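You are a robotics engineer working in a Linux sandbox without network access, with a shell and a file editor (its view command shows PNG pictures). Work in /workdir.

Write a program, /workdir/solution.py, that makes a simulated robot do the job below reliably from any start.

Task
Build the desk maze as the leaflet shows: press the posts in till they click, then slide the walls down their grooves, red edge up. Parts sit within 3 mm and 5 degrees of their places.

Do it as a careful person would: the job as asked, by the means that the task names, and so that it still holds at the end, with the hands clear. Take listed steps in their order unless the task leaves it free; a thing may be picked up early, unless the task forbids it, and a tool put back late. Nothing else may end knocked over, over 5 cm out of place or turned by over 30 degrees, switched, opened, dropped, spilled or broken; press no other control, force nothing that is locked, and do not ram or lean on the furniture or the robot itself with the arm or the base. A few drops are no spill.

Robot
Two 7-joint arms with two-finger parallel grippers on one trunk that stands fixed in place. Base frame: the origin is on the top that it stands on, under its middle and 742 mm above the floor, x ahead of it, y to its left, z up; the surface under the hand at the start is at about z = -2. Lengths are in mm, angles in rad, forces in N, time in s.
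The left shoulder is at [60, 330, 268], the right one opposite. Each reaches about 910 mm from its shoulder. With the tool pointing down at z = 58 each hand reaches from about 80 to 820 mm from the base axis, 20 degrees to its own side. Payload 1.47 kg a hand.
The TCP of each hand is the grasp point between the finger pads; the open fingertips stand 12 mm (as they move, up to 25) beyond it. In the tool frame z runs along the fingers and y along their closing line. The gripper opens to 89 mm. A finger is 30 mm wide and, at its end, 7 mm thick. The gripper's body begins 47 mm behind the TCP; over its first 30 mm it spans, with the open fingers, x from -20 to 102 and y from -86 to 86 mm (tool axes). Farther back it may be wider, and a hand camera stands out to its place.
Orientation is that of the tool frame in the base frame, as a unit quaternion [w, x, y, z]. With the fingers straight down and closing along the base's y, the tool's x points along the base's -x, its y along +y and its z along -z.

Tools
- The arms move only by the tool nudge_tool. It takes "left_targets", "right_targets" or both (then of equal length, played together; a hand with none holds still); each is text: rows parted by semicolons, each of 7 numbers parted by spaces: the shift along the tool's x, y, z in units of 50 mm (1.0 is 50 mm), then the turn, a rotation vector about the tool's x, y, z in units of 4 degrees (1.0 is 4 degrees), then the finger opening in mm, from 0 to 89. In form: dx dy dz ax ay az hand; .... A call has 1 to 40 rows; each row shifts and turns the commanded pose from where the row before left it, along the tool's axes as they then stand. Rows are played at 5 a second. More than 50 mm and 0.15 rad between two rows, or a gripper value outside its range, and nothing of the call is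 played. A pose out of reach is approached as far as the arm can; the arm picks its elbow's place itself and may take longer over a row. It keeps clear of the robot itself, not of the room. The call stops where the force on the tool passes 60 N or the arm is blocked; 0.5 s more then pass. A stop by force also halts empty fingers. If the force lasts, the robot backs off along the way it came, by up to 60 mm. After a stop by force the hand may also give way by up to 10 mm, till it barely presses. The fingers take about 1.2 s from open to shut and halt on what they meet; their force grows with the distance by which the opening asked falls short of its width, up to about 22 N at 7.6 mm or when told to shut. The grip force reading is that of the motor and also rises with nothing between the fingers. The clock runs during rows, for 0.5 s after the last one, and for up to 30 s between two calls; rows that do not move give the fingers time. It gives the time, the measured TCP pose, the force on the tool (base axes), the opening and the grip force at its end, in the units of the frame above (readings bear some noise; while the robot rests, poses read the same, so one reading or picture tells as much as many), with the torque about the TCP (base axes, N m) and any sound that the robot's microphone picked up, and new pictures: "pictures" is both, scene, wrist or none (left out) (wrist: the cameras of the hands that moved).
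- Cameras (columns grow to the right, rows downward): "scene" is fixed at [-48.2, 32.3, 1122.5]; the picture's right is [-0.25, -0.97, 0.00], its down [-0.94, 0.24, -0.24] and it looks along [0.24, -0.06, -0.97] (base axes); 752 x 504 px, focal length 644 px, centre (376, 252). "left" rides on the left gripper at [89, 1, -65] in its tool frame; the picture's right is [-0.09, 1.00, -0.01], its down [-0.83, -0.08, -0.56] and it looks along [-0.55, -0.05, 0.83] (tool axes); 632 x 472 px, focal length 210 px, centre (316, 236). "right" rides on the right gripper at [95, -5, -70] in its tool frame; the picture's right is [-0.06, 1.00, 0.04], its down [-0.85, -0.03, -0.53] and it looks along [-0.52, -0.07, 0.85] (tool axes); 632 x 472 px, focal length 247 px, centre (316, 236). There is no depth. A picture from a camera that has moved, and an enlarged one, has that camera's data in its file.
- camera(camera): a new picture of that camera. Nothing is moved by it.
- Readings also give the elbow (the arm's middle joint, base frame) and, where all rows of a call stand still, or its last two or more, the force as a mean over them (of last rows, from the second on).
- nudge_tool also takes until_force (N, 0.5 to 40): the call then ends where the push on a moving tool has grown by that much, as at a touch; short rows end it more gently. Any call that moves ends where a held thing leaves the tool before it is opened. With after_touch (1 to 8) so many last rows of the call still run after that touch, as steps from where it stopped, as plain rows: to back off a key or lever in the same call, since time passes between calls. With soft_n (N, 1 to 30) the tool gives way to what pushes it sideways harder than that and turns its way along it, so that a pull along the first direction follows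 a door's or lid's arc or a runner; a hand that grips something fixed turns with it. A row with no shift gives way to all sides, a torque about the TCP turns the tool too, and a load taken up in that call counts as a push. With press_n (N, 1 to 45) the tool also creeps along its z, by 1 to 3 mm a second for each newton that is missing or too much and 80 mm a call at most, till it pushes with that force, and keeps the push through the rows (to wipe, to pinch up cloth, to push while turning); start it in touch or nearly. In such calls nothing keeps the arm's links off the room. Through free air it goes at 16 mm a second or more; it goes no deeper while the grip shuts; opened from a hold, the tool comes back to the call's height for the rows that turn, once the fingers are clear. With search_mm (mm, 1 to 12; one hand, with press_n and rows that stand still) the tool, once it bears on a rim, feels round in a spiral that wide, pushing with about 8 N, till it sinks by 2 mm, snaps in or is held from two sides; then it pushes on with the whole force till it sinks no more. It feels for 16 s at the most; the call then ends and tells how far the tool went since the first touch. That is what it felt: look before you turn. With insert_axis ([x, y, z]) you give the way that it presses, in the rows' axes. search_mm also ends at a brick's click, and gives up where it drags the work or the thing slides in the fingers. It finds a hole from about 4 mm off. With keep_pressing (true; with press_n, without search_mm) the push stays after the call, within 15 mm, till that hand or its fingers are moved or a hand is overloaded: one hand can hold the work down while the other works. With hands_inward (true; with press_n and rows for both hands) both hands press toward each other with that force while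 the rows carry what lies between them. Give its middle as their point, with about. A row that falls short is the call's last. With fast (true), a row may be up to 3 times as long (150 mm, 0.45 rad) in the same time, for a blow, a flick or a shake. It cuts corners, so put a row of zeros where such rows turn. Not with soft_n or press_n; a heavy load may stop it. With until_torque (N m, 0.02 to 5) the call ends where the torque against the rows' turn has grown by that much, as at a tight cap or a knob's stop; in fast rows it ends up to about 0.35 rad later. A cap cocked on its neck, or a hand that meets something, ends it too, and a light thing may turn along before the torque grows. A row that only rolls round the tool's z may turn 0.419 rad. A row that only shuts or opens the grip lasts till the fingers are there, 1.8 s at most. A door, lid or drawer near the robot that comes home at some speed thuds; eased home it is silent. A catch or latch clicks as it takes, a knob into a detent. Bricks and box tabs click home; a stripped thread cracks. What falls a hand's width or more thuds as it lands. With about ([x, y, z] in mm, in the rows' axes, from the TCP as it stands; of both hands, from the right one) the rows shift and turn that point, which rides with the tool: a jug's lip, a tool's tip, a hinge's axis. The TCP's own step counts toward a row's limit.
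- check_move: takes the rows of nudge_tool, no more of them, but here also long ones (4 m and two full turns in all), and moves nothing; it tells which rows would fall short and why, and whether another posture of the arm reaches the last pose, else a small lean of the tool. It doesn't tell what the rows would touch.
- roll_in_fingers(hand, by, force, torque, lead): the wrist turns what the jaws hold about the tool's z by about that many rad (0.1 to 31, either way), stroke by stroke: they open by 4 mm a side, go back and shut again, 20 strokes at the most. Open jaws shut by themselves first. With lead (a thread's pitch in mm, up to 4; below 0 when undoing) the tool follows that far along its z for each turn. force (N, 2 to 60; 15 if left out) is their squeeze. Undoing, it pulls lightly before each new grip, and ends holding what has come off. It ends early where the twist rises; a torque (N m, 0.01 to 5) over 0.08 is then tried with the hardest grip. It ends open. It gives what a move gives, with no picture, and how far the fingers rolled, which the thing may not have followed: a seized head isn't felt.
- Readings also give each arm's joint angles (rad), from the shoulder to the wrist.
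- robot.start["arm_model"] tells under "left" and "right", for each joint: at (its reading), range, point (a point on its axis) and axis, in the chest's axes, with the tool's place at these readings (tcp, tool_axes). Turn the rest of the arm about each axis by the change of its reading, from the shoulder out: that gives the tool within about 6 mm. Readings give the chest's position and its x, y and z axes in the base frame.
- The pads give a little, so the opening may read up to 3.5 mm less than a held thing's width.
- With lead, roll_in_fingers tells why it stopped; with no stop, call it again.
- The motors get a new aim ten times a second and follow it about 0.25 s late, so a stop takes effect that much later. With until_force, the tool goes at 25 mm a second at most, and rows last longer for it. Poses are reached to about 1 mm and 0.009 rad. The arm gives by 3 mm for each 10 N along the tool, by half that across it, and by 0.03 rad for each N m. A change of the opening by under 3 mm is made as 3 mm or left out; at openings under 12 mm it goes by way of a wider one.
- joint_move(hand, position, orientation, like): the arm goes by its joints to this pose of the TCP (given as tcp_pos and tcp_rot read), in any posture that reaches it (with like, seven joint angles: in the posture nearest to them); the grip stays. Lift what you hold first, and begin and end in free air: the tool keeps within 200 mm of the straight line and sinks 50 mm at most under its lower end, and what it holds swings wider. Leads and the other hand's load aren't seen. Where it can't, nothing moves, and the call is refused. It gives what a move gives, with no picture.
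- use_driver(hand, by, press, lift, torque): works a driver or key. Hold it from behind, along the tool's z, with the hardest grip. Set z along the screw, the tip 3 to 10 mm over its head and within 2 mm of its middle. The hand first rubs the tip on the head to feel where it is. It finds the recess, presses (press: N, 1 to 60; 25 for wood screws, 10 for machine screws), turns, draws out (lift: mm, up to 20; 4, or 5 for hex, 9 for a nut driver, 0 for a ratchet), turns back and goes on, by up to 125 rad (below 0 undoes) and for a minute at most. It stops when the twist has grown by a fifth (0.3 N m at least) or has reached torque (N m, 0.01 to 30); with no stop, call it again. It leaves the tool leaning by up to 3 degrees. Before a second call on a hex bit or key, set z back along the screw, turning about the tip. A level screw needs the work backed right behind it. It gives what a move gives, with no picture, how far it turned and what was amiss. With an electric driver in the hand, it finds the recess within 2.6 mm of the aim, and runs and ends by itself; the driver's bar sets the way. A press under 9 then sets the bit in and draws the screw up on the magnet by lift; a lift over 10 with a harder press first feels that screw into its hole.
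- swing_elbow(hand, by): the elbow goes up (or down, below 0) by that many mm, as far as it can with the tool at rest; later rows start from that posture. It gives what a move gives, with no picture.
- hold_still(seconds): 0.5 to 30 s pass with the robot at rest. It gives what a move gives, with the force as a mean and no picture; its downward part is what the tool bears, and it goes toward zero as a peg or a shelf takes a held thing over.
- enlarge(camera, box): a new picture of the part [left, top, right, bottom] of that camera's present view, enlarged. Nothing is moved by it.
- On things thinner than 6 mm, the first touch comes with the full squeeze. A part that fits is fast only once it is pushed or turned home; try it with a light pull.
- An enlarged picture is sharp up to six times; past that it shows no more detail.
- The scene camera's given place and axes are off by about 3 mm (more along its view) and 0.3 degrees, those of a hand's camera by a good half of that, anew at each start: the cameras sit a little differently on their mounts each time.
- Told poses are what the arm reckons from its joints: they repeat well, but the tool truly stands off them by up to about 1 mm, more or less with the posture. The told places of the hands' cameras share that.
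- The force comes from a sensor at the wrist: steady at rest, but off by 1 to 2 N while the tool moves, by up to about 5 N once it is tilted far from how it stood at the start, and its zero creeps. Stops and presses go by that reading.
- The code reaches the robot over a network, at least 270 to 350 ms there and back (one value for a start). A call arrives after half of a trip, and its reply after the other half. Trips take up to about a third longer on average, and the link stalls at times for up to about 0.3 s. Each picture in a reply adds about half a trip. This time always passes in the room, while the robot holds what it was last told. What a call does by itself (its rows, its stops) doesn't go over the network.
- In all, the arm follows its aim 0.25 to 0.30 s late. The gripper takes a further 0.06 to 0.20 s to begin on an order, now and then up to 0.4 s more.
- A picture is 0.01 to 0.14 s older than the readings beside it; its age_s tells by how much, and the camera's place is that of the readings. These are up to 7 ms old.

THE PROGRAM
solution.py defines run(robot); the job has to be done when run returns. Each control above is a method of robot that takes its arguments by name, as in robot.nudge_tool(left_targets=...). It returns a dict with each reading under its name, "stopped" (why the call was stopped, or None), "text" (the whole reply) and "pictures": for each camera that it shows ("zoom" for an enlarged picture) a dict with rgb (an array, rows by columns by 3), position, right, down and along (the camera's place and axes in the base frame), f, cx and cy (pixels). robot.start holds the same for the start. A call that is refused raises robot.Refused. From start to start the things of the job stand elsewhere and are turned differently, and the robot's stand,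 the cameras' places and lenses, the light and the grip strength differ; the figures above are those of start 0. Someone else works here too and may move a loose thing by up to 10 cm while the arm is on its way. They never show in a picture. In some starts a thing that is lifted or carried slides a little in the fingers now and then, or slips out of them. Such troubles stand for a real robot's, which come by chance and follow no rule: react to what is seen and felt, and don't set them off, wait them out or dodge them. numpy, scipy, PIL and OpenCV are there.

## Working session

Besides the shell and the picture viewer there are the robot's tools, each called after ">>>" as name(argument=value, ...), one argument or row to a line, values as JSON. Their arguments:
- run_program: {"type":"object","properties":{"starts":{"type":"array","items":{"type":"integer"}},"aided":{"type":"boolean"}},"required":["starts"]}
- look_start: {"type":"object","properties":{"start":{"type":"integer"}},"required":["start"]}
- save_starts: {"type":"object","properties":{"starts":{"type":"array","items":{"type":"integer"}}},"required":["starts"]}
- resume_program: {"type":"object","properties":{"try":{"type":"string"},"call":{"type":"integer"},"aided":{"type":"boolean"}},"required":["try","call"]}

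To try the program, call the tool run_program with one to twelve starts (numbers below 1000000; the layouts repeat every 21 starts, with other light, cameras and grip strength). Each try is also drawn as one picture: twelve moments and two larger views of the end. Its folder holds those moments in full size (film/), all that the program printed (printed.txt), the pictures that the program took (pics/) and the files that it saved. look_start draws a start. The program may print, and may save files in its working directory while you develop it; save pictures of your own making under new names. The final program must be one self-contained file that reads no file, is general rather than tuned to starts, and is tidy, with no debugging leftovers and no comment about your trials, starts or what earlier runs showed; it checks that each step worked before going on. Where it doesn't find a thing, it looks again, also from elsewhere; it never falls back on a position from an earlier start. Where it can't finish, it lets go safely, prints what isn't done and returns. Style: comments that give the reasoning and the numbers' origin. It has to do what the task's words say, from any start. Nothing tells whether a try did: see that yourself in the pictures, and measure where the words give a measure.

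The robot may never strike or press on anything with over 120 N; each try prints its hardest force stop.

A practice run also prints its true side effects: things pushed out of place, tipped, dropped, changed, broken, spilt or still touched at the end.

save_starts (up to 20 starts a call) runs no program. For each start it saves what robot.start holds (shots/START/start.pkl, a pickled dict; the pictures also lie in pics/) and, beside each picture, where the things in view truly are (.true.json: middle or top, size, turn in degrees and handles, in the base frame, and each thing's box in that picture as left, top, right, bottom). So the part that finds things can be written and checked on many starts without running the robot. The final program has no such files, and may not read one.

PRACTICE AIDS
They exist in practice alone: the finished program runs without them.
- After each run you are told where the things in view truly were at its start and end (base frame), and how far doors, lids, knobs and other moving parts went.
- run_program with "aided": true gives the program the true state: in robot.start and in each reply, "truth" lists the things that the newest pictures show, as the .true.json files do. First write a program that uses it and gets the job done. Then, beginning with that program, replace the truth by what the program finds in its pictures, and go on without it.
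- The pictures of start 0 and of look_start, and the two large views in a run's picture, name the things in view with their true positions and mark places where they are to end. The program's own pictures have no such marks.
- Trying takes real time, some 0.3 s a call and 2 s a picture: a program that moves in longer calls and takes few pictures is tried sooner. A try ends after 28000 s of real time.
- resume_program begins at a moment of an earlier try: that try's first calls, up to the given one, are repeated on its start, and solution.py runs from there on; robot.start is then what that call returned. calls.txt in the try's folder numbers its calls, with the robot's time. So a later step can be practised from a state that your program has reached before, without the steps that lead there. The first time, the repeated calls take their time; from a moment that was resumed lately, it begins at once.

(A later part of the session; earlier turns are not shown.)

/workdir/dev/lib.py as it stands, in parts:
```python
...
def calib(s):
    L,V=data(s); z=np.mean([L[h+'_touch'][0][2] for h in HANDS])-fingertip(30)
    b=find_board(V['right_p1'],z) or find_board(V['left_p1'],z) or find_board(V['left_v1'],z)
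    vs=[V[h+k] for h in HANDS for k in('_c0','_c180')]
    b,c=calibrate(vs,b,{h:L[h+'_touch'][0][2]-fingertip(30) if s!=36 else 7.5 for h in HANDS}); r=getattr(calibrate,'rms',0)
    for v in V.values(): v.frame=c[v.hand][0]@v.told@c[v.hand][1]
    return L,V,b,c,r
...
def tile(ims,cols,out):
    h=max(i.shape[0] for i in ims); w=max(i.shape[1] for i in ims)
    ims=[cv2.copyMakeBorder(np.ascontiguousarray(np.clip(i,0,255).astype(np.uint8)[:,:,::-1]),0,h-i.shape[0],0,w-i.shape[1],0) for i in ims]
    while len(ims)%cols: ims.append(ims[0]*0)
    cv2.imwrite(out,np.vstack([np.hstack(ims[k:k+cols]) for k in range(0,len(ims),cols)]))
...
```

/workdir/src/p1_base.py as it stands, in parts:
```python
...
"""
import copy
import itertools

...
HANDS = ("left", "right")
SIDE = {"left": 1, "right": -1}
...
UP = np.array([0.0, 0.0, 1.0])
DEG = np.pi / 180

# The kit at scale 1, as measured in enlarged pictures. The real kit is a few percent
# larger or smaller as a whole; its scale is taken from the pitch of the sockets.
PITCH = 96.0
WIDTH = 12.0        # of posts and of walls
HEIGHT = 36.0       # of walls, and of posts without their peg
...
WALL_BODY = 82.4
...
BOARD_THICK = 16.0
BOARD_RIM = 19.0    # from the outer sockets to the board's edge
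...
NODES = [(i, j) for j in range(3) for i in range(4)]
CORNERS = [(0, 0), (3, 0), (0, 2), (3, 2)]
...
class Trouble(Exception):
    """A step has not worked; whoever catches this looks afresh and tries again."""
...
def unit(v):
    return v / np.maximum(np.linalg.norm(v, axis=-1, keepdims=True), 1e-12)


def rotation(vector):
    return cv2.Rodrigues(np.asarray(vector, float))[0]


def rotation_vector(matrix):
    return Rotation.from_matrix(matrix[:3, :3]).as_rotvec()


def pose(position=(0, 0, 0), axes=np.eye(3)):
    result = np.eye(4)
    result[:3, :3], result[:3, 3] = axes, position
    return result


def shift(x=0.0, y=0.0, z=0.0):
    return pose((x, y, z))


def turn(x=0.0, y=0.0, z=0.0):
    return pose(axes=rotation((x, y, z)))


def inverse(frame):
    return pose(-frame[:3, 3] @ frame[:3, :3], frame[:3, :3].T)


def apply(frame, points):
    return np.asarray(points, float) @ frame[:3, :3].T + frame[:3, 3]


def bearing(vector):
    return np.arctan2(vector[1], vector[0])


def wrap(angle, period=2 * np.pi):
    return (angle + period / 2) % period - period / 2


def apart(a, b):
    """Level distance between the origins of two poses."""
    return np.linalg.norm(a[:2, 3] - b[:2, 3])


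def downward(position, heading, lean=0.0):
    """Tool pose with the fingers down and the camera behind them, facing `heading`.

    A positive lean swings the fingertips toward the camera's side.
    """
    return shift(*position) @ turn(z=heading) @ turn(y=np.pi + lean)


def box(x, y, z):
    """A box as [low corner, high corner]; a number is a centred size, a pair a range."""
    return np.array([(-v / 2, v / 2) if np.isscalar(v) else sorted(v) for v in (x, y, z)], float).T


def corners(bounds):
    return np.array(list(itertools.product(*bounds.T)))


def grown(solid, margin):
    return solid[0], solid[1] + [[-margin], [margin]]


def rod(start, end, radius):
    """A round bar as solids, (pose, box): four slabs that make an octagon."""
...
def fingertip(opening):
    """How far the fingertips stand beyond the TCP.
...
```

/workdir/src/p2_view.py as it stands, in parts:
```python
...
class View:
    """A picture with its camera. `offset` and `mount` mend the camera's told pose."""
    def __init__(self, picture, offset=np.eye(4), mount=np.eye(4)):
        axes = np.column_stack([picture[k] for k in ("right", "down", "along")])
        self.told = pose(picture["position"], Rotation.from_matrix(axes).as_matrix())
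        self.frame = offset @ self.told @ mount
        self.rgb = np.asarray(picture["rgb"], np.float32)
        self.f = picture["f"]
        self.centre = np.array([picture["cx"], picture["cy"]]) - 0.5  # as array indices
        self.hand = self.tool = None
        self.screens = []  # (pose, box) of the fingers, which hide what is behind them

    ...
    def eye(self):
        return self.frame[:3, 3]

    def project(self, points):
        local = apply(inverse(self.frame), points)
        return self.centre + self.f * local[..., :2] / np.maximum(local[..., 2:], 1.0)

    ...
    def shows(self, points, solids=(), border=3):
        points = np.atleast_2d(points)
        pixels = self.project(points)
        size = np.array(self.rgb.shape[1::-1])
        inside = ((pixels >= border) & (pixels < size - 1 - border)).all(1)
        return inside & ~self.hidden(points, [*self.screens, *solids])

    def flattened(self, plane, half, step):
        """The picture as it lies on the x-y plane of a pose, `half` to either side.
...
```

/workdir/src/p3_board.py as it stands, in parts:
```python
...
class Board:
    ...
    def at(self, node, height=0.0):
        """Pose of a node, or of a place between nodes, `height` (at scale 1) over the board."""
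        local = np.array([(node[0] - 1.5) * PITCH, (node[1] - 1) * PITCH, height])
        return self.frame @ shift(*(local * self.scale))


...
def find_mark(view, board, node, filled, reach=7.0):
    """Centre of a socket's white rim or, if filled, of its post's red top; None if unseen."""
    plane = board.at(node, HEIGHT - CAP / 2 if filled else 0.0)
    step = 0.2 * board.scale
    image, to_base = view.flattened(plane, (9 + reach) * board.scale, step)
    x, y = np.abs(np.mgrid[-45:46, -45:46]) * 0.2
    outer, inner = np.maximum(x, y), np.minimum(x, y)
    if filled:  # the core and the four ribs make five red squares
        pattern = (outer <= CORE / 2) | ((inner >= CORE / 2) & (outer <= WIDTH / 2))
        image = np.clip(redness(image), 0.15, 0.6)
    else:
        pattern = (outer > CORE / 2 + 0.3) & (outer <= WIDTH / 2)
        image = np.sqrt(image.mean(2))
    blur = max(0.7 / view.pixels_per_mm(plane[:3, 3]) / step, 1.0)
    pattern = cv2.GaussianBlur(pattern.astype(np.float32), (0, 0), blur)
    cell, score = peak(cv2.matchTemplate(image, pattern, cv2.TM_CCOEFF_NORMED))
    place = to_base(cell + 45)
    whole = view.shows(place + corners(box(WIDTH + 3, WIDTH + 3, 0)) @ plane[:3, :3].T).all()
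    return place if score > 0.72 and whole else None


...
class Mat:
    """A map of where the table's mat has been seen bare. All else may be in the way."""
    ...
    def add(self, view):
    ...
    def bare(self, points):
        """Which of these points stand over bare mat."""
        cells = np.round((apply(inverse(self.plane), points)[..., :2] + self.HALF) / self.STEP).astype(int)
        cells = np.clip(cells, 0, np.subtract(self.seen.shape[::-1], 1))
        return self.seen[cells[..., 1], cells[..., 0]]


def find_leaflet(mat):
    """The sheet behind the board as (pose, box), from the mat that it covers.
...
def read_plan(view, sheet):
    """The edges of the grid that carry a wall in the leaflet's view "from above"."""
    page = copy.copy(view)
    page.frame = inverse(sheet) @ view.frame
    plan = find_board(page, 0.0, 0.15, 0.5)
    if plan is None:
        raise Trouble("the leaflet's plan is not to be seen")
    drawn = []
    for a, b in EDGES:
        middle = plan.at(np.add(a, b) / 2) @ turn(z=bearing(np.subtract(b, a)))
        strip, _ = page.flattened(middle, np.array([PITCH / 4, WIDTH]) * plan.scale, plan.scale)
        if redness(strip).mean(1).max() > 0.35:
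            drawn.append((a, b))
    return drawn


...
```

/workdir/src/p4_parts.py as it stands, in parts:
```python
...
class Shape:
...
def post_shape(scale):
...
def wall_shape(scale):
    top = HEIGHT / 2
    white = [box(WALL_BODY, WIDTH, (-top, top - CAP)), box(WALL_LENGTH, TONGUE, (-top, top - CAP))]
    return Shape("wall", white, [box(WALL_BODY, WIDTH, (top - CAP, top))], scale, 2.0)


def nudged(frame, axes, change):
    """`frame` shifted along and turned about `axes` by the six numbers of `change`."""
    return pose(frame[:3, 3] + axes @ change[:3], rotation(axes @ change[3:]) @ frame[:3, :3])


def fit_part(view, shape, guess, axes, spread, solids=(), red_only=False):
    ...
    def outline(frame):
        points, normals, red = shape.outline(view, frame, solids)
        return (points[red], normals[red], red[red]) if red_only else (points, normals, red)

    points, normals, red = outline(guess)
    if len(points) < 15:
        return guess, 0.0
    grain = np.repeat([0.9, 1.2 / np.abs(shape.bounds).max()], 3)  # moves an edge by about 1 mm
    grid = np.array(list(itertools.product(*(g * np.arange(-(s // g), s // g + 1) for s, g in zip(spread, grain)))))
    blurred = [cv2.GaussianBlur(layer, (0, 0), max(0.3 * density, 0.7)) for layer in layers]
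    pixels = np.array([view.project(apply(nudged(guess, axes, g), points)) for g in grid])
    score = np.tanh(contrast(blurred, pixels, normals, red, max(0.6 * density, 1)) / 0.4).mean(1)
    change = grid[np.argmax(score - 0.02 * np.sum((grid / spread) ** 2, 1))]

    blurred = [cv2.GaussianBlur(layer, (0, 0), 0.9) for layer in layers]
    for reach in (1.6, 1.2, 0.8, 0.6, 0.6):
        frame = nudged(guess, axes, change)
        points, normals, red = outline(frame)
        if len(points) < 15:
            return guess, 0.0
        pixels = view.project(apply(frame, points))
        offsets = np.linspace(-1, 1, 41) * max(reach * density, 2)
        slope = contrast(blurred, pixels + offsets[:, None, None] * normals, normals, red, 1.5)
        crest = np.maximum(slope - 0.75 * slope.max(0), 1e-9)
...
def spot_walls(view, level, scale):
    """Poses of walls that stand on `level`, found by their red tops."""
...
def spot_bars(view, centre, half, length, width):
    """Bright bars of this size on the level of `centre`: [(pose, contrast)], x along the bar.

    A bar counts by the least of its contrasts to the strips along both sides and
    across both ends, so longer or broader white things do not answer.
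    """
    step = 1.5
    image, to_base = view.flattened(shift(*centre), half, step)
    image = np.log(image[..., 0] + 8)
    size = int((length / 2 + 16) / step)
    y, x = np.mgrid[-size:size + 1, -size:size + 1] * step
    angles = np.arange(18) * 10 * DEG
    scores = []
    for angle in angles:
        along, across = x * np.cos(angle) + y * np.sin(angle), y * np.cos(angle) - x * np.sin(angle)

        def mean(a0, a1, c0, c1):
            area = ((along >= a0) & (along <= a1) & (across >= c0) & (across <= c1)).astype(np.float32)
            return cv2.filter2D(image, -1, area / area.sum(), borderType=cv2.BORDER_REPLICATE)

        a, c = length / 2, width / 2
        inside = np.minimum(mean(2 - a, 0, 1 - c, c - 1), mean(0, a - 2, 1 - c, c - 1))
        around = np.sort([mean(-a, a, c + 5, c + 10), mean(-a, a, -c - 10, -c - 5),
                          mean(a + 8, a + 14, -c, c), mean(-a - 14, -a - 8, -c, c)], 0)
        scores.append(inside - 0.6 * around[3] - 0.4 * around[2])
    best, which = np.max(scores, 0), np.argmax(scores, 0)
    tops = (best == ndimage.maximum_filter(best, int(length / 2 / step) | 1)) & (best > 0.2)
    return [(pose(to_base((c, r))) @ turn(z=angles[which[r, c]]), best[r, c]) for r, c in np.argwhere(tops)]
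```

```bash
cd /workdir && python - <<'EOF'
p='src/p3_board.py'; s=open(p).read()
s=s.replace('''    if plan is None:
        raise Trouble("the leaflet's plan''','''    if plan is None or not view.shows([(sheet @ plan.at(node))[:3, 3] for node in NODES], border=12).all():
        raise Trouble("the leaflet's plan''')
open(p,'w').write(s)
EOF
cat > src/p5_arm.py <<'EOF'


# --------------------------------------------------------------------------- the arms

def finger_solids(tool, opening):
    """The fingers: 7 mm thick over their last 12 mm and 13 mm behind that."""
    tip, half = fingertip(opening), opening / 2
    return [(tool, box(30, (side * half, side * (half + thick)), (tip - back, tip - front)))
            for side in (-1, 1) for thick, front, back in ((7, 0, 12), (13, 12, 50))]


def hand_solids(tool, opening):
    """The whole hand, as outlined in pictures that the other hand took of it."""
    return finger_solids(tool, opening) + [(tool, bounds) for bounds in (
        box(26, opening + 72, (-32, fingertip(opening) - 38)),  # finger links
        box(20, 116 + 0.68 * opening, (-75, -32)),              # knuckles
        box(52, 100, (-90, -45)),                               # body
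        box(76, 104, (-215, -90)),                              # motor and flange
        box((-58, 0), 34, (-120, -78)),                         # plug
        box((0, 114), 48, (-105, -52)))]                        # camera


class Chain:
    """The joints of an arm, as told by robot.start."""

    def __init__(self, start, hand):
        model = start["arm_model"][hand]
        chest = pose(start["chest position"], np.transpose(start["chest axes"]))
        self.rest = np.array(model["at"])
        self.low, self.high = np.transpose(model["range"]) + [[0.06], [-0.06]]
        self.points = apply(chest, model["point"])
        self.axes = unit(np.array(model["axis"]) @ chest[:3, :3].T)
        self.tool = chest @ pose(model["tcp"], Rotation.from_matrix(np.transpose(model["tool_axes"])).as_matrix())
        self.shoulder = self.points[0]

    def forward(self, joints):
        """The tool's pose, and a point and a direction for each joint's axis."""
        frame, points, axes = np.eye(4), [], []
        for point, axis, angle in zip(self.points, self.axes, joints - self.rest):
            points.append(apply(frame, point))
            axes.append(frame[:3, :3] @ axis)
            spin = rotation(angle * axis)
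            frame = frame @ pose(point - spin @ point, spin)
        return frame @ self.tool, np.array(points), np.array(axes)

    def solve(self, target, joints):
        """Joint angles near these for a tool pose, or None. The third joint is spared: the elbow stays up."""
        ease = np.array([1, 1, 0.25, 1, 1, 1, 1])
        for _ in range(30):
            tool, points, axes = self.forward(joints)
            error = np.r_[(target - tool)[:3, 3] / 300, rotation_vector(target @ inverse(tool))]
            if np.abs(error).max() < 5e-4:
                return joints
            slopes = np.vstack([np.cross(axes, tool[:3, 3] - points).T / 300, axes.T]) * ease
            step = ease * (slopes.T @ np.linalg.solve(slopes @ slopes.T + 1e-4 * np.eye(6), error))
            free = joints + step * min(1, 0.5 / max(np.abs(step).max(), 1e-9))
            joints = np.clip(free, self.low, self.high)
            ease = np.where(joints == free, ease, 0.02)
        return None

    def posture(self, target, twist=0.0):
        """An elbow-up posture for a tool pose, sought from this twist of the forearm; or None."""
        outward = bearing(target[:3, 3] - 250 * target[:3, 2] - self.shoulder)
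        seed = np.array([self.axes[0, 2] * outward, 0, 0, 2.4, twist, 0.7 * np.cos(twist / 1.2), 0])
        tool, _, axes = self.forward(seed)
        spin = Rotation.from_matrix((target @ inverse(tool))[:3, :3]).as_quat()
        seed[6] = wrap(2 * np.arctan2(spin[:3] @ axes[6], spin[3]))
        return self.solve(target, seed)

    def links(self, joints):
        """Solids of the shoulder with the upper arm, and of the forearm with the wrist."""
        _, points, axes = self.forward(joints)
        upper = rod(points[1] + 55 * axes[1], points[1] - 135 * axes[1], 50) + rod(points[1], points[3], 48)
        lower = rod(points[3], points[5], 45) + rod(points[5] - 65 * axes[5], points[5] + 65 * axes[5], 40)
        return upper, lower + rod(points[6] - 60 * axes[6], points[6] + 60 * axes[6], 40)


class Arm:
    """One arm with its gripper and camera. Poses are mended by `offset` on the way in and out."""

    def __init__(self, robot, hand):
        self.robot, self.hand = robot, hand
        self.chain = Chain(robot.start, hand)
        self.offset = self.mount = np.eye(4)
        self.read(robot.start)
        self.aim = self.told  # rows add to the commanded pose, which no reply tells
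        self.opening = min(self.width, WIDE)
        self.lens = View(robot.camera(camera=hand)["pictures"][hand])
        self.bracket = inverse(self.told) @ self.lens.told
        self.part = self.held = None  # what it holds, and that part's pose in the tool frame

    @property
    def tool(self):
        return self.offset @ self.told

    def read(self, reply):
        w, x, y, z = reply[self.hand + "_tcp_rot"]
        self.told = pose(reply[self.hand + "_tcp_pos"], Rotation.from_quat([x, y, z, w]).as_matrix())
        self.joints = np.array(reply[self.hand + "_joint angles"])
        self.width = reply[self.hand + "_grip_width"]

    def solids(self, tool, opening=None):
        load = [(tool @ self.held, self.part.shape.bounds)] if self.part else []
        return hand_solids(tool, self.width if opening is None else opening) + load

    def move(self, control, **arguments):
        try:
            reply = control(**arguments)
        except self.robot.Refused as refusal:
            raise Trouble(f"the {self.hand} arm refused a move: {refusal}") from refusal
        self.read(reply)
        return reply

    def swing(self, target, joints):
        """Go by the joints, to this posture."""
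        goal = inverse(self.offset) @ target
        reply = self.move(self.robot.joint_move, hand=self.hand, position=goal[:3, 3].tolist(),
                          orientation=np.roll(Rotation.from_matrix(goal[:3, :3]).as_quat(), 1).tolist(),
                          like=joints.tolist())
        self.aim = self.told if reply["stopped"] else goal
        if reply["stopped"]:
            raise Trouble(reply["stopped"])

    def rows(self, goal, step, rest=0):
        """The straight way to a told pose in rows of at most `step` mm, then `rest` still rows."""
        way, spin = (goal - self.aim)[:3, 3], rotation_vector(inverse(self.aim) @ goal)
        count = min(int(np.ceil(max(np.linalg.norm(way) / step, np.linalg.norm(spin) / 0.12) - 1e-6)), 40 - rest)
        rows = [np.r_[way @ self.aim[:3, :3] @ rotation(spin * k / count) / 50, spin / (4 * DEG)] / count
                for k in range(count)] + [np.zeros(6)] * max(rest, count == 0)
        text = "; ".join(" ".join(f"{number:.5f}" for number in (*row, self.opening)) for row in rows)
        return {self.hand + "_targets": text}

    def reaches(self, target):
        """Whether the robot itself finds the straight way to this pose open."""
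        return "fall short" not in self.robot.check_move(**self.rows(inverse(self.offset) @ target, 20))["text"]

    def glide(self, target, step=40.0, rest=0, **feeling):
        """Go straight. A stop is trouble unless the move feels its way; the reply is returned."""
        goal = inverse(self.offset) @ target
        reply = self.move(self.robot.nudge_tool, **self.rows(goal, step, rest), **feeling)
        stopped = reply["stopped"] or ""
        if "row's line" in stopped:
            line = unit((goal - self.aim)[:3, 3])
            self.aim = shift(*line * (line @ (self.told - goal)[:3, 3])) @ goal
        elif stopped or "press_n" in feeling or np.linalg.norm((self.told - goal)[:3, 3]) > 6:
            self.aim = self.told
        else:
            self.aim = goal
        if self.aim is not goal and not feeling:
            raise Trouble(stopped or f"the {self.hand} hand fell short")
        return reply

    def rise(self, by, step=40.0, rest=0, **feeling):
        return self.glide(shift(z=by) @ self.offset @ self.aim, step, rest, **feeling)

    def touch_down(self, by, force, step=5.0):
        """Sink until the push has grown by `force`; returns how much of the way was left."""
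        lowest = self.aim[2, 3] - by
        self.rise(-by, step, until_force=force)
        return self.told[2, 3] - lowest

    def press(self, force, rest, **feeling):
        """Push straight down; returns whether a click was heard."""
        reply = self.rise(0, rest=rest, press_n=force, insert_axis=(-self.aim[2, :3]).tolist(), **feeling)
        return any(sound in str(reply.get("heard")) for sound in ("snap", "click"))

    def settle(self, target):
        """Come down onto a pose from just above, making up for what the joints' friction leaves.

        All steps go down slowly, so friction pulls the same way as on the way further in.
        """
        trim = np.zeros(6)
        for height in (4.5, 3.0, 1.5, 0.0):
            goal = shift(z=height) @ target
            self.glide(nudged(goal, np.eye(3), trim), step=4.0)
            error = np.r_[(goal - self.tool)[:2, 3], 0, rotation_vector(goal @ inverse(self.tool))]
            if np.linalg.norm(error[:2]) < 0.25 and np.abs(error[3:]).max() < 0.006:
                break
            trim += error

    def grip(self, opening):
        if abs(opening - self.opening) > 0.5:
            self.opening = opening
            self.move(self.robot.nudge_tool, **self.rows(self.aim, 1.0, 2))

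    def look(self, points=None):
        """A new picture, enlarged as far as these points allow."""
        if points is None:
            picture = self.robot.camera(camera=self.hand)["pictures"][self.hand]
        else:
            self.lens.frame = self.tool @ self.bracket @ self.mount
            size = np.array(self.lens.rgb.shape[1::-1])
            pixels = np.clip(self.lens.project(points), 0, size)
            span = size * np.clip((np.ptp(pixels, axis=0) / size).max() * 1.1, 1 / 6, 0.98)
            corner = np.clip((pixels.min(0) + pixels.max(0) - span) / 2, 0, size - span)
            window = np.round(np.r_[corner, corner + span]).astype(int).tolist()
            picture = self.robot.enlarge(camera=self.hand, box=window)["pictures"]["zoom"]
        view = View(picture, self.offset, self.mount)
        view.hand, view.screens = self.hand, finger_solids(self.tool, self.width + 3)
        return view
EOF
python - <<'EOF'
p='/workdir/src/p1_base.py'; s=open(p).read()
s=s.replace("DEG = np.pi / 180\n","DEG = np.pi / 180\nWIDE = 88.0  # the gripper's widest opening\n")
open(p,'w').write(s)
p='/workdir/src/p2_view.py'; s=open(p).read()
s=s.replace("self.hand = self.tool = None","self.hand = None")
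open(p,'w').write(s)
EOF
cd dev; cat > t8.py <<'EOF'
from lib import *
st=pickle.load(open('../shots/0/start.pkl','rb'))
for h in HANDS:
    c=Chain(st,h); sg=SIDE[h]
    print(c.forward(np.array([0,0,0,2.4,0,.7,0]))[1:])
c=Chain(st,'left')
for r in(130,160,190,220,250,400,700,800):
    for hd in(0,np.pi/2,np.pi):
        t=time.time(); print(r,round(hd,1),[c.posture(downward([60+r,330,25],hd),tw) for tw in(0,2.8,-2.8)],round(time.time()-t,3))
for h,l in(('left',45),('right',-45)):
    c=Chain(st,h)
    for f in(0,np.pi): print([c.posture(downward([330,0,150],np.pi/2,l*DEG)@turn(z=f),tw) for tw in(0,1.2,-1.2)])
EOF
python t8.py
```

```text
(array([[ 59.87, 329.89, 267.9 ],
       [ 59.87, 329.89, 267.9 ],
       [ 59.88, 329.86, 560.89],
       [112.38, 329.92, 560.91],
       [400.9 , 329.83, 360.66],
       [400.9 , 329.83, 360.66],
       [480.84, 329.82, 266.94]]), array([[ 0.  ,  0.  , -1.  ],
       [ 0.  ,  1.  ,  0.  ],
       [-0.  ,  0.  , -1.  ],
       [ 0.  ,  1.  , -0.  ],
       [-0.68,  0.  ,  0.74],
       [ 0.  ,  1.  , -0.  ],
       [-0.04,  0.  ,  1.  ]]))
(array([[  59.73, -330.11,  267.9 ],
       [  59.73, -330.11,  267.9 ],
       [  59.75, -330.13,  560.9 ],
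       [ 112.22, -330.19,  560.96],
       [ 400.69, -330.25,  360.7 ],
       [ 400.69, -330.25,  360.7 ],
       [ 480.6 , -330.24,  266.94]]), array([[ 0.  ,  0.  ,  1.  ],
       [ 0.  ,  1.  ,  0.  ],
       [-0.  ,  0.  ,  1.  ],
       [ 0.  ,  1.  ,  0.  ],
       [ 0.68, -0.  , -0.74],
       [ 0.  ,  1.  , -0.  ],
       [ 0.04, -0.  , -1.  ]]))
130 0 [None, array([ 0.44, -0.15, -0.36,  2.92,  2.99, -0.36,  0.22]), array([-0.44, -0.15,  0.36,  2.92, -2.99, -0.36, -0.22])] 0.009
130 1.6 [None, array([ 0.44, -0.15, -0.36,  2.92,  2.99, -0.36,  1.79]), array([-0.44, -0.15,  0.36,  2.92, -2.99, -0.36,  1.35])] 0.009
130 3.1 [None, array([ 0.44, -0.15, -0.37,  2.92,  2.99, -0.36, -2.92]), array([-0.44, -0.15,  0.37,  2.92, -2.99, -0.36,  2.92])] 0.016
160 0 [None, array([ 0.9 , -0.07, -0.84,  2.82,  2.99, -0.37,  0.2 ]), array([-0.91, -0.07,  0.84,  2.82, -2.99, -0.37, -0.2 ])] 0.01
160 1.6 [None, array([ 0.9 , -0.07, -0.84,  2.82,  2.99, -0.37,  1.77]), array([-0.9 , -0.07,  0.84,  2.82, -2.99, -0.37,  1.37])] 0.01
160 3.1 [None, array([ 0.92, -0.07, -0.86,  2.82,  2.99, -0.37, -2.94]), array([-0.92, -0.07,  0.86,  2.82, -2.99, -0.37,  2.94])] 0.014
190 0 [None, array([-0.94,  0.07,  1.  ,  2.71,  2.99, -0.39,  0.19]), array([ 0.94,  0.07, -1.  ,  2.71, -2.99, -0.39, -0.19])] 0.011
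190 1.6 [None, array([-0.95,  0.07,  1.  ,  2.71,  2.99, -0.39,  1.76]), array([ 0.94,  0.07, -1.  ,  2.71, -2.99, -0.39,  1.38])] 0.011
190 3.1 [None, array([-0.96,  0.07,  1.01,  2.71,  2.99, -0.4 , -2.95]), array([ 0.95,  0.07, -1.01,  2.71, -2.99, -0.4 ,  2.95])] 0.014
220 0 [None, array([-0.44,  0.13,  0.49,  2.61,  2.99, -0.42,  0.18]), array([ 0.44,  0.13, -0.49,  2.61, -2.99, -0.42, -0.18])] 0.009
220 1.6 [None, array([-0.44,  0.13,  0.49,  2.61,  2.99, -0.42,  1.75]), array([ 0.44,  0.13, -0.49,  2.61, -2.99, -0.42,  1.39])] 0.009
220 3.1 [None, array([-0.44,  0.13,  0.49,  2.61,  2.99, -0.42, -2.96]), array([ 0.44,  0.13, -0.49,  2.61, -2.99, -0.42,  2.96])] 0.013
250 0 [array([-0.26, -0.25,  0.33,  3.02,  0.22,  0.37,  2.99]), array([-0.29,  0.2 ,  0.34,  2.5 ,  2.99, -0.46,  0.17]), array([ 0.29,  0.2 , -0.34,  2.5 , -2.99, -0.46, -0.18])] 0.004
250 1.6 [array([-0.  , -0.24, -0.  ,  3.02, -0.  ,  0.36, -1.57]), array([-0.29,  0.2 ,  0.34,  2.5 ,  2.99, -0.46,  1.75]), array([ 0.29,  0.2 , -0.34,  2.5 , -2.99, -0.46,  1.39])] 0.003
250 3.1 [array([-0.  , -0.24,  0.  ,  3.02, -0.  ,  0.36, -0.  ]), array([-0.29,  0.2 ,  0.34,  2.5 ,  2.99, -0.46, -2.97]), array([ 0.29,  0.2 , -0.34,  2.5 , -2.99, -0.46,  2.97])] 0.006
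400 0 [array([ 0.47,  0.21, -0.45,  2.5 ,  0.2 ,  0.46,  2.99]), array([-0.13,  0.56,  0.17,  1.9 ,  2.99, -0.69,  0.14]), array([ 0.13,  0.56, -0.18,  1.9 , -2.99, -0.69, -0.14])] 0.003
400 1.6 [array([-0.  ,  0.18, -0.  ,  2.51, -0.  ,  0.45, -1.57]), array([-0.13,  0.56,  0.17,  1.9 ,  2.99, -0.69,  1.71]), array([ 0.13,  0.56, -0.18,  1.9 , -2.99, -0.69,  1.43])] 0.003
400 3.1 [array([-0.  ,  0.18,  0.  ,  2.51, -0.  ,  0.45, -0.  ]), array([-0.14,  0.56,  0.19,  1.9 ,  2.98, -0.69, -2.99]), array([ 0.13,  0.56, -0.19,  1.9 , -2.98, -0.69,  2.99])] 0.005
700 0 [array([ 0.18,  1.12, -0.37,  0.94,  0.37,  1.13,  2.99]), None, None] 0.015
700 1.6 [array([-0.  ,  1.09,  0.  ,  0.96, -0.  ,  1.1 , -1.57]), None, None] 0.014
700 3.1 [array([-0.  ,  1.09,  0.  ,  0.96, -0.  ,  1.1 , -0.  ]), None, None] 0.014
800 0 [None, None, None] 0.019
800 1.6 [None, None, None] 0.019
800 3.1 [None, None, None] 0.019
[array([ 0.74, -0.2 , -0.01,  2.65,  1.41,  0.56, -2.06]), array([ 0.71, -0.2 ,  0.01,  2.65,  1.41,  0.57, -2.06]), array([ 1.61, -0.31, -0.84,  2.67,  1.24,  0.35, -1.97])]
[array([ 0.74, -0.2 , -0.01,  2.65,  1.41,  0.56,  1.09]), array([ 0.71, -0.2 ,  0.01,  2.65,  1.41,  0.57,  1.09]), None]
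[array([ 0.74, -0.19, -0.01,  2.65,  1.41,  0.56,  1.09]), array([ 0.71, -0.19,  0.01,  2.65,  1.41,  0.57,  1.08]), None]
[array([ 0.74, -0.19, -0.01,  2.65,  1.41,  0.56, -2.06]), array([ 0.71, -0.19,  0.01,  2.65,  1.41,  0.57, -2.06]), array([ 1.61, -0.31, -0.84,  2.67,  1.24,  0.35, -1.97])]
```

```bash
cd /workdir && cat > src/p6_desk.py <<'EOF'


# --------------------------------------------------------------------------- the desk

class Part:
    """A loose part, or something that looks like one until it is seen close up."""

    def __init__(self, shape, frame, distance):
        self.shape, self.frame = shape, frame
        self.distance = distance  # of the nearest camera that has seen it there
        self.failures = collections.Counter()  # by the traits of the grasps that failed on it

    @property
    def solid(self):
        return self.frame, self.shape.bounds


class Desk:
    """What is known of the things on the table."""

    def __init__(self, board, shoulders, views):
        self.board = board
        self.shapes = {"post": post_shape(board.scale), "wall": wall_shape(board.scale)}
        self.built = {"post": list(CORNERS), "wall": []}
        self.loose = []
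        # The robot's fixed parts: the camera mast on its foot and bracket, and the arms' columns.
        self.stand = [*rod((-3, 0, 0), (-3, 0, 65), 52), (np.eye(4), box((-100, 70), 54, (60, 105))),
                      *rod((-15, 0, 100), (-45, 0, 900), 22)]
        for x, y, z in shoulders:
            self.stand += rod((x, y, 0), (x, y, 16), 63) + rod((x, y, 0), (x, y, z + 50), 50)
        self.mat = Mat(board)
        for view in views:
            self.mat.add(view)
        self.leaflet = find_leaflet(self.mat)

    def seat(self, kind, place):
        """The pose of a post at a node, or of a wall on an edge."""
        if kind == "post":
            return self.board.at(place, HEIGHT / 2)
        return self.board.at(np.add(*place) / 2, HEIGHT / 2) @ turn(z=bearing(np.subtract(*place)))

    def maze(self):
        return [(self.seat(kind, place), self.shapes[kind].bounds)
                for kind, places in self.built.items() for place in places]

    def slab(self):
        return self.board.frame, self.board.scale * box(
            3 * PITCH + 2 * BOARD_RIM, 2 * PITCH + 2 * BOARD_RIM, (-BOARD_THICK, 0))

    def things(self, but=None):
        """All that a hand has to keep off, apart from the robot itself."""
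        table = self.mat.plane, box(3000, 3000, (-500, 0))
        return [table, self.slab(), grown(self.leaflet, 6), *self.maze(),
                *(part.solid for part in self.loose if part is not but)]

    def level(self, point):
        """The height of what is under a point: the board or the table."""
        frame, bounds = self.slab()
        over = (np.abs(apply(inverse(frame), point)[:2]) < bounds[1, :2]).all()
        return self.board.z if over else self.board.table

    def notice(self, view, centre, half, fallen=False):
        """Take note of the loose parts that a view shows within `half` of `centre`."""
        scale = self.board.scale
        self.mat.add(view)
        for level in (self.board.table, self.board.z)[:1 + fallen]:
            for frame in spot_walls(view, level, scale):
                self.enter(view, "wall", frame, level)
            # kind, its length, width and height as it lies, and its pose in the frame of that bar
            ways = [("post", HEIGHT + 2, WIDTH, WIDTH, turn(y=np.pi / 2))]
            if fallen:
                ways = [("wall", WALL_BODY, HEIGHT, WIDTH, turn(x=np.pi / 2)),
                        ("wall", WALL_BODY, WIDTH, HEIGHT, turn(x=np.pi))] + ways
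            for kind, length, width, height, lying in ways:
                top = (*centre[:2], level + (height - 4) * scale)
                for frame in spot_bars(view, top, half, length * scale, width * scale):
                    self.enter(view, kind, frame @ shift(z=(4 - height / 2) * scale) @ lying, level)

    def enter(self, view, kind, frame, level):
        """Add a sighting to the list of loose parts, unless something known accounts for it."""
        shape, middle = self.shapes[kind], frame[:3, 3]
        distance = np.linalg.norm(view.eye - middle)
        known = [part for part in self.loose if part.shape is shape and apart(part.frame, frame) < 14]
        screens = [self.leaflet, *self.stand, *self.maze()]
        if kind == "post":
            screens += [part.solid for part in self.loose if part.shape is not shape]
        around = middle + np.array([(np.cos(a), np.sin(a), 0) for a in np.arange(24) * np.pi / 12]) * 40
        top = np.r_[middle[:2], 2 * middle[2] - level]
        if (self.level(middle) != level or distance > 1.7 * (view.eye[2] - middle[2])
                or level == self.board.table and self.mat.bare(around).mean() < 0.35
                or not view.shows(apply(frame, 1.15 * corners(shape.bounds))).all()
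                or not view.shows(top, [grown(solid, 3) for solid in screens]).all()):
            return
        if not known:
            self.loose.append(Part(shape, frame, distance))
        elif distance < known[0].distance:
            known[0].frame, known[0].distance = frame, distance
EOF
python - <<'EOF'
p='/workdir/src/p1_base.py'; s=open(p).read()
s=s.replace("import copy\n","import collections\nimport copy\n"); open(p,'w').write(s)
p='/workdir/src/p4_parts.py'; s=open(p).read()
s=s.replace('''on the level of `centre`: [(pose, contrast)], x along the bar.''','''on the level of `centre`, as poses with x along the bar.''')
s=s.replace("(best > 0.2)","(best > 0.35)").replace("return [(pose(to_base((c, r))) @ turn(z=angles[which[r, c]]), best[r, c]) for r, c in np.argwhere(tops)]","return [pose(to_base((c, r))) @ turn(z=angles[which[r, c]]) for r, c in np.argwhere(tops)]")
s=s.replace("    step = 1.5\n","    step = length / 22\n")
s=s.replace('''    grid = np.array(list(itertools.product(*(g * np.arange(-(s // g), s // g + 1) for s, g in zip(spread, grain)))))
    blurred = [cv2.GaussianBlur(layer, (0, 0), max(0.3 * density, 0.7)) for layer in layers]
''','''    coarse = next(c for c in 1.2 ** np.arange(20) if np.prod(2 * (spread // (c * grain)) + 1) < 8000)
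    grid = np.array(list(itertools.product(*(g * np.arange(-(s // g), s // g + 1)
                                             for s, g in zip(spread, coarse * grain)))))
    blurred = [cv2.GaussianBlur(layer, (0, 0), max(0.3 * coarse * density, 0.7)) for layer in layers]
''').replace("red, max(0.6 * density, 1)) / 0.4)","red, max(0.6 * coarse * density, 1)) / 0.4)").replace("for reach in (1.6, 1.2,","for reach in (1.6 * coarse, 1.2,")
open(p,'w').write(s)
p='/workdir/src/p3_board.py'; s=open(p).read()
s=s.replace('''    step = 0.2 * board.scale
    image, to_base = view.flattened(plane, (9 + reach) * board.scale, step)
    x, y = np.abs(np.mgrid[-45:46, -45:46]) * 0.2
''','''    step = 0.2 * board.scale
    size = 32 if filled else 45  # in steps; a post's pattern ends short of the walls beside it
    image, to_base = view.flattened(plane, size * step + reach, step)
    x, y = np.abs(np.mgrid[-size:size + 1, -size:size + 1]) * 0.2
''').replace("to_base(cell + 45)","to_base(cell + size)")
open(p,'w').write(s)
EOF
cd dev; cat > t2.py <<'EOF'
from lib import *
out={};ims=[]
for s in range(21,42):
    L,V,b,c,r=calib(s); T=L['truth']; t=time.time()
    W=np.array([t['centre'] for t in T if t['name']=='short wall']); P=np.array([t['centre'] for t in T if t['name']=='grooved post'])
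    d=Desk(b,[(60,330,268),(60,-330,268)],[V[h+k] for h in HANDS for k in('_v2','_v1','_c0','_c180')])
    for k in('left_v2','left_v1','right_v2','right_v1','right_c0','left_c180'):
        v=V[k]; n=len(d.loose); d.notice(v,v.tool[:3,3],380)
        for p in d.loose[n:]: p.v=v
    msg=''
    for kind,Q in(('wall',W),('post',P)):
        ps=[p for p in d.loose if p.shape.kind==kind]
        D=np.linalg.norm(np.array([p.frame[:2,3] for p in ps])[:,None]-Q[:,:2],axis=2)
        msg+=f' {kind} {len(Q)} miss {Q[D.min(0)>12,:2].tolist()} err {D.min(0)[D.min(0)<12].max():.1f} false {[ps[i].frame[:2,3].round().tolist() for i in np.flatnonzero(D.min(1)>12)]}'
        for i in np.flatnonzero(D.min(1)>12): ims.append(ps[i].v.flattened(pose(ps[i].frame[:3,3]),60,1)[0])
    for p in d.loose: del p.v
    print(s,msg); out[s]=d
pickle.dump({s:dict(numbers=d.board.numbers,seen=d.mat.seen,leaflet=d.leaflet,stand=d.stand,loose=[(p.shape.kind,p.frame) for p in d.loose]) for s,d in out.items()},open('../data/desks.pkl','wb'))
if ims: tile(ims,10,'../view/a.png')
EOF
time python t2.py
```

```text
21  wall 12 miss [] err 3.5 false [] post 4 miss [] err 6.0 false [[381.0, 147.0], [430.0, 147.0], [-69.0, 417.0], [153.0, 565.0], [201.0, 565.0], [215.0, 567.0], [335.0, 569.0], [570.0, 574.0], [-62.0, 71.0], [-64.0, 120.0], [-64.0, 157.0], [631.0, -425.0], [492.0, -417.0], [294.0, -327.0], [553.0, -304.0], [191.0, -203.0], [-59.0, -210.0]]
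22  wall 12 miss [] err 2.1 false [] post 4 miss [] err 6.5 false [[674.0, 228.0], [-20.0, 245.0], [591.0, -434.0], [387.0, -251.0], [308.0, -214.0], [88.0, -170.0], [484.0, -129.0]]
23  wall 12 miss [[429.0, 532.0]] err 1.8 false [] post 4 miss [] err 5.8 false [[430.0, 500.0], [444.0, 556.0], [-50.0, 75.0], [472.0, -535.0], [388.0, -534.0], [431.0, -534.0], [249.0, -532.0], [263.0, -532.0], [312.0, -532.0], [328.0, -532.0], [147.0, -530.0], [207.0, -530.0], [-13.0, -528.0], [31.0, -528.0], [49.0, -528.0], [68.0, -528.0], [82.0, -528.0], [194.0, -377.0], [632.0, -346.0], [219.0, -307.0], [558.0, -231.0], [226.0, -227.0], [-54.0, -233.0], [326.0, -285.0]]
24  wall 12 miss [] err 2.4 false [] post 5 miss [[463.0, 484.0]] err 8.1 false [[23.0, 549.0], [391.0, -173.0], [256.0, -155.0], [-14.0, 242.0], [440.0, -570.0], [414.0, -567.0], [380.0, -562.0], [348.0, -557.0], [236.0, -543.0], [205.0, -538.0], [168.0, -535.0], [87.0, -524.0], [33.0, -516.0], [-11.0, -511.0], [596.0, -400.0], [401.0, -249.0]]
25  wall 12 miss [] err 2.7 false [] post 4 miss [] err 9.5 false [[442.0, 165.0], [440.0, 233.0], [596.0, 519.0], [435.0, 545.0], [2.0, 548.0], [366.0, 556.0], [340.0, 560.0], [276.0, 571.0], [250.0, 574.0], [220.0, 578.0], [196.0, 584.0], [172.0, 587.0], [102.0, 598.0], [63.0, 604.0], [-71.0, 78.0], [-63.0, 124.0], [-59.0, 144.0], [-48.0, 216.0], [659.0, 176.0], [-18.0, -578.0], [-66.0, -571.0], [541.0, -472.0], [487.0, -428.0], [139.0, -413.0], [432.0, -385.0], [265.0, -277.0]]
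26  wall 12 miss [] err 3.2 false [] post 4 miss [] err 8.1 false [[564.0, 526.0], [18.0, 556.0], [-71.0, 60.0], [-38.0, 242.0], [23.0, -574.0], [531.0, -474.0], [395.0, -325.0], [185.0, -235.0], [391.0, -207.0], [0.0, -216.0], [89.0, -152.0]]
27  wall 12 miss [] err 2.2 false [] post 6 miss [] err 8.8 false [[653.0, 281.0], [-1.0, 557.0], [-31.0, 242.0], [441.0, -565.0], [424.0, -563.0], [380.0, -558.0], [354.0, -556.0], [325.0, -553.0], [268.0, -548.0], [251.0, -546.0], [232.0, -544.0], [213.0, -542.0], [172.0, -539.0], [91.0, -531.0], [64.0, -529.0], [36.0, -525.0], [-3.0, -522.0], [-18.0, -520.0], [587.0, -391.0], [224.0, -226.0], [372.0, -206.0], [142.0, -170.0], [617.0, -341.0], [632.0, -328.0], [338.0, -277.0], [324.0, -258.0], [302.0, -245.0]]
28  wall 12 miss [[196.0, 569.0]] err 3.1 false [] post 7 miss [] err 7.6 false [[544.0, 419.0], [188.0, 576.0], [-52.0, 93.0], [-67.0, 186.0], [146.0, -512.0], [177.0, -506.0], [246.0, -496.0], [330.0, -481.0], [371.0, -474.0], [415.0, -467.0], [540.0, -446.0], [563.0, -442.0], [577.0, -440.0], [613.0, -435.0], [656.0, -428.0], [34.0, -423.0], [454.0, -221.0], [4.0, -240.0], [146.0, -44.0], [406.0, -242.0], [439.0, -229.0], [455.0, -222.0], [491.0, -221.0], [475.0, -215.0]]
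29  wall 12 miss [[321.0, 597.0]] err 2.6 false [] post 5 miss [] err 4.7 false [[618.0, 367.0], [245.0, -98.0], [-50.0, 93.0], [-50.0, 108.0], [-55.0, 242.0], [21.0, -506.0], [87.0, -504.0], [117.0, -503.0], [177.0, -501.0], [236.0, -498.0], [261.0, -496.0], [297.0, -494.0], [317.0, -494.0], [413.0, -489.0], [437.0, -489.0], [527.0, -484.0], [557.0, -482.0], [618.0, -481.0], [-25.0, -450.0], [-26.0, -422.0], [656.0, -285.0], [500.0, -289.0], [554.0, -277.0], [659.0, -271.0], [-35.0, -236.0], [433.0, -253.0], [334.0, -258.0], [377.0, -258.0], [393.0, -254.0]]
30  wall 12 miss [] err 2.5 false [] post 7 miss [] err 6.5 false [[618.0, 302.0], [-42.0, 561.0], [-62.0, 153.0], [-64.0, 168.0], [-66.0, 185.0], [278.0, -347.0], [-22.0, -239.0]]
31  wall 12 miss [] err 1.8 false [] post 4 miss [] err 4.5 false [[459.0, 103.0], [434.0, 118.0], [416.0, 127.0], [527.0, 225.0], [548.0, 511.0], [353.0, 545.0], [335.0, 548.0], [5.0, 557.0], [280.0, 559.0], [248.0, 564.0], [194.0, 575.0], [105.0, 591.0], [73.0, 596.0], [621.0, 167.0], [-50.0, 250.0], [504.0, -494.0], [45.0, -440.0], [185.0, -242.0], [252.0, -232.0], [17.0, -226.0]]
32  wall 12 miss [[479.0, 532.0]] err 1.6 false [] post 5 miss [] err 6.7 false [[119.0, 134.0], [663.0, 233.0], [510.0, 517.0], [464.0, 542.0], [-2.0, 543.0], [397.0, -186.0], [-42.0, 218.0], [-39.0, 248.0], [446.0, -578.0], [375.0, -568.0], [336.0, -563.0], [298.0, -558.0], [272.0, -555.0], [240.0, -550.0], [214.0, -546.0], [177.0, -541.0], [146.0, -538.0], [61.0, -526.0], [1.0, -518.0], [-13.0, -516.0], [-38.0, -513.0], [-63.0, -510.0], [-80.0, -508.0], [567.0, -399.0], [397.0, -277.0], [506.0, -221.0], [182.0, -183.0]]
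33  wall 12 miss [] err 5.4 false [] post 4 miss [] err 5.3 false [[608.0, 270.0], [584.0, 343.0], [239.0, 355.0], [632.0, -399.0], [232.0, -384.0], [522.0, -359.0], [634.0, -340.0], [183.0, -207.0], [-69.0, -216.0], [72.0, -119.0]]
34  wall 12 miss [] err 4.1 false [] post 4 miss [] err 4.6 false [[201.0, 80.0], [77.0, 217.0], [73.0, 511.0], [-66.0, 71.0], [168.0, -556.0], [560.0, -536.0], [259.0, -513.0], [534.0, -381.0], [494.0, -15.0]]
35  wall 12 miss [[318.0, 566.0]] err 4.1 false [] post 6 miss [] err 6.9 false [[546.0, 384.0], [320.0, 541.0], [322.0, 564.0], [36.0, -583.0], [25.0, -570.0], [283.0, -539.0], [360.0, -525.0], [429.0, -512.0], [491.0, -370.0], [599.0, -272.0], [-69.0, -63.0]]
36  wall 12 miss [[111.0, 562.0], [391.0, 656.0]] err 3.9 false [] post 8 miss [[517.0, 574.0]] err 9.0 false [[-61.0, 455.0], [104.0, 547.0], [271.0, -181.0], [310.0, -187.0], [359.0, -171.0], [324.0, -171.0], [125.0, -20.0], [-73.0, 53.0], [-68.0, 228.0], [569.0, -414.0], [441.0, -409.0], [220.0, -396.0], [240.0, -396.0], [601.0, -220.0], [602.0, -201.0], [205.0, -396.0], [183.0, -394.0], [350.0, -185.0]]
37  wall 12 miss [] err 2.3 false [] post 7 miss [] err 5.6 false [[620.0, 372.0], [243.0, -142.0], [453.0, -128.0], [3.0, -515.0], [81.0, -512.0], [121.0, -510.0], [180.0, -507.0], [267.0, -504.0], [300.0, -502.0], [327.0, -500.0], [419.0, -497.0], [522.0, -492.0], [360.0, -240.0], [446.0, -240.0], [402.0, -239.0], [460.0, -62.0]]
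38  wall 12 miss [] err 2.1 false [] post 5 miss [] err 4.0 false [[400.0, 91.0], [381.0, 114.0], [371.0, 125.0], [531.0, 504.0], [335.0, 538.0], [238.0, 556.0], [220.0, 558.0], [173.0, 568.0], [-35.0, 119.0], [660.0, 145.0], [-27.0, 164.0], [-16.0, 231.0], [170.0, -629.0], [146.0, -624.0], [296.0, -561.0], [186.0, -532.0], [44.0, -240.0]]
39  wall 12 miss [[133.0, 176.0], [93.0, -169.0]] err 2.0 false [] post 4 miss [] err 5.7 false [[121.0, 123.0], [119.0, 177.0], [652.0, 297.0], [211.0, 336.0], [-25.0, 564.0], [-23.0, 579.0], [172.0, -120.0], [152.0, -26.0], [121.0, 153.0], [119.0, 196.0], [259.0, -555.0], [362.0, -343.0], [177.0, -253.0], [343.0, -283.0], [401.0, -276.0], [430.0, -280.0], [312.0, -283.0]]
40  wall 12 miss [[117.0, -55.0]] err 2.0 false [] post 7 miss [] err 4.0 false [[589.0, 344.0], [642.0, 424.0], [277.0, -540.0], [677.0, -361.0], [649.0, -305.0], [530.0, -278.0], [644.0, -320.0], [-70.0, -62.0], [113.0, -62.0], [-74.0, -47.0], [100.0, -30.0], [352.0, -309.0], [387.0, -299.0], [367.0, -296.0], [384.0, -284.0], [423.0, -264.0], [453.0, -243.0]]
41  wall 12 miss [] err 2.4 false [] post 5 miss [] err 6.0 false [[119.0, 82.0], [576.0, 339.0], [124.0, -157.0], [141.0, -582.0], [293.0, -561.0], [317.0, -558.0], [341.0, -555.0], [429.0, -543.0], [511.0, -242.0], [296.0, -191.0], [577.0, -215.0]]
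real	2m19.902s
user	2m20.504s
sys	0m0.492s
```

View /workdir/view/a.png

```text
read_image /workdir/view/a.png failed: ret.returncode=1, ret.stderr=b'convert: the picture is 1210x4477 pixels; each side may be at most 4096\n'
```

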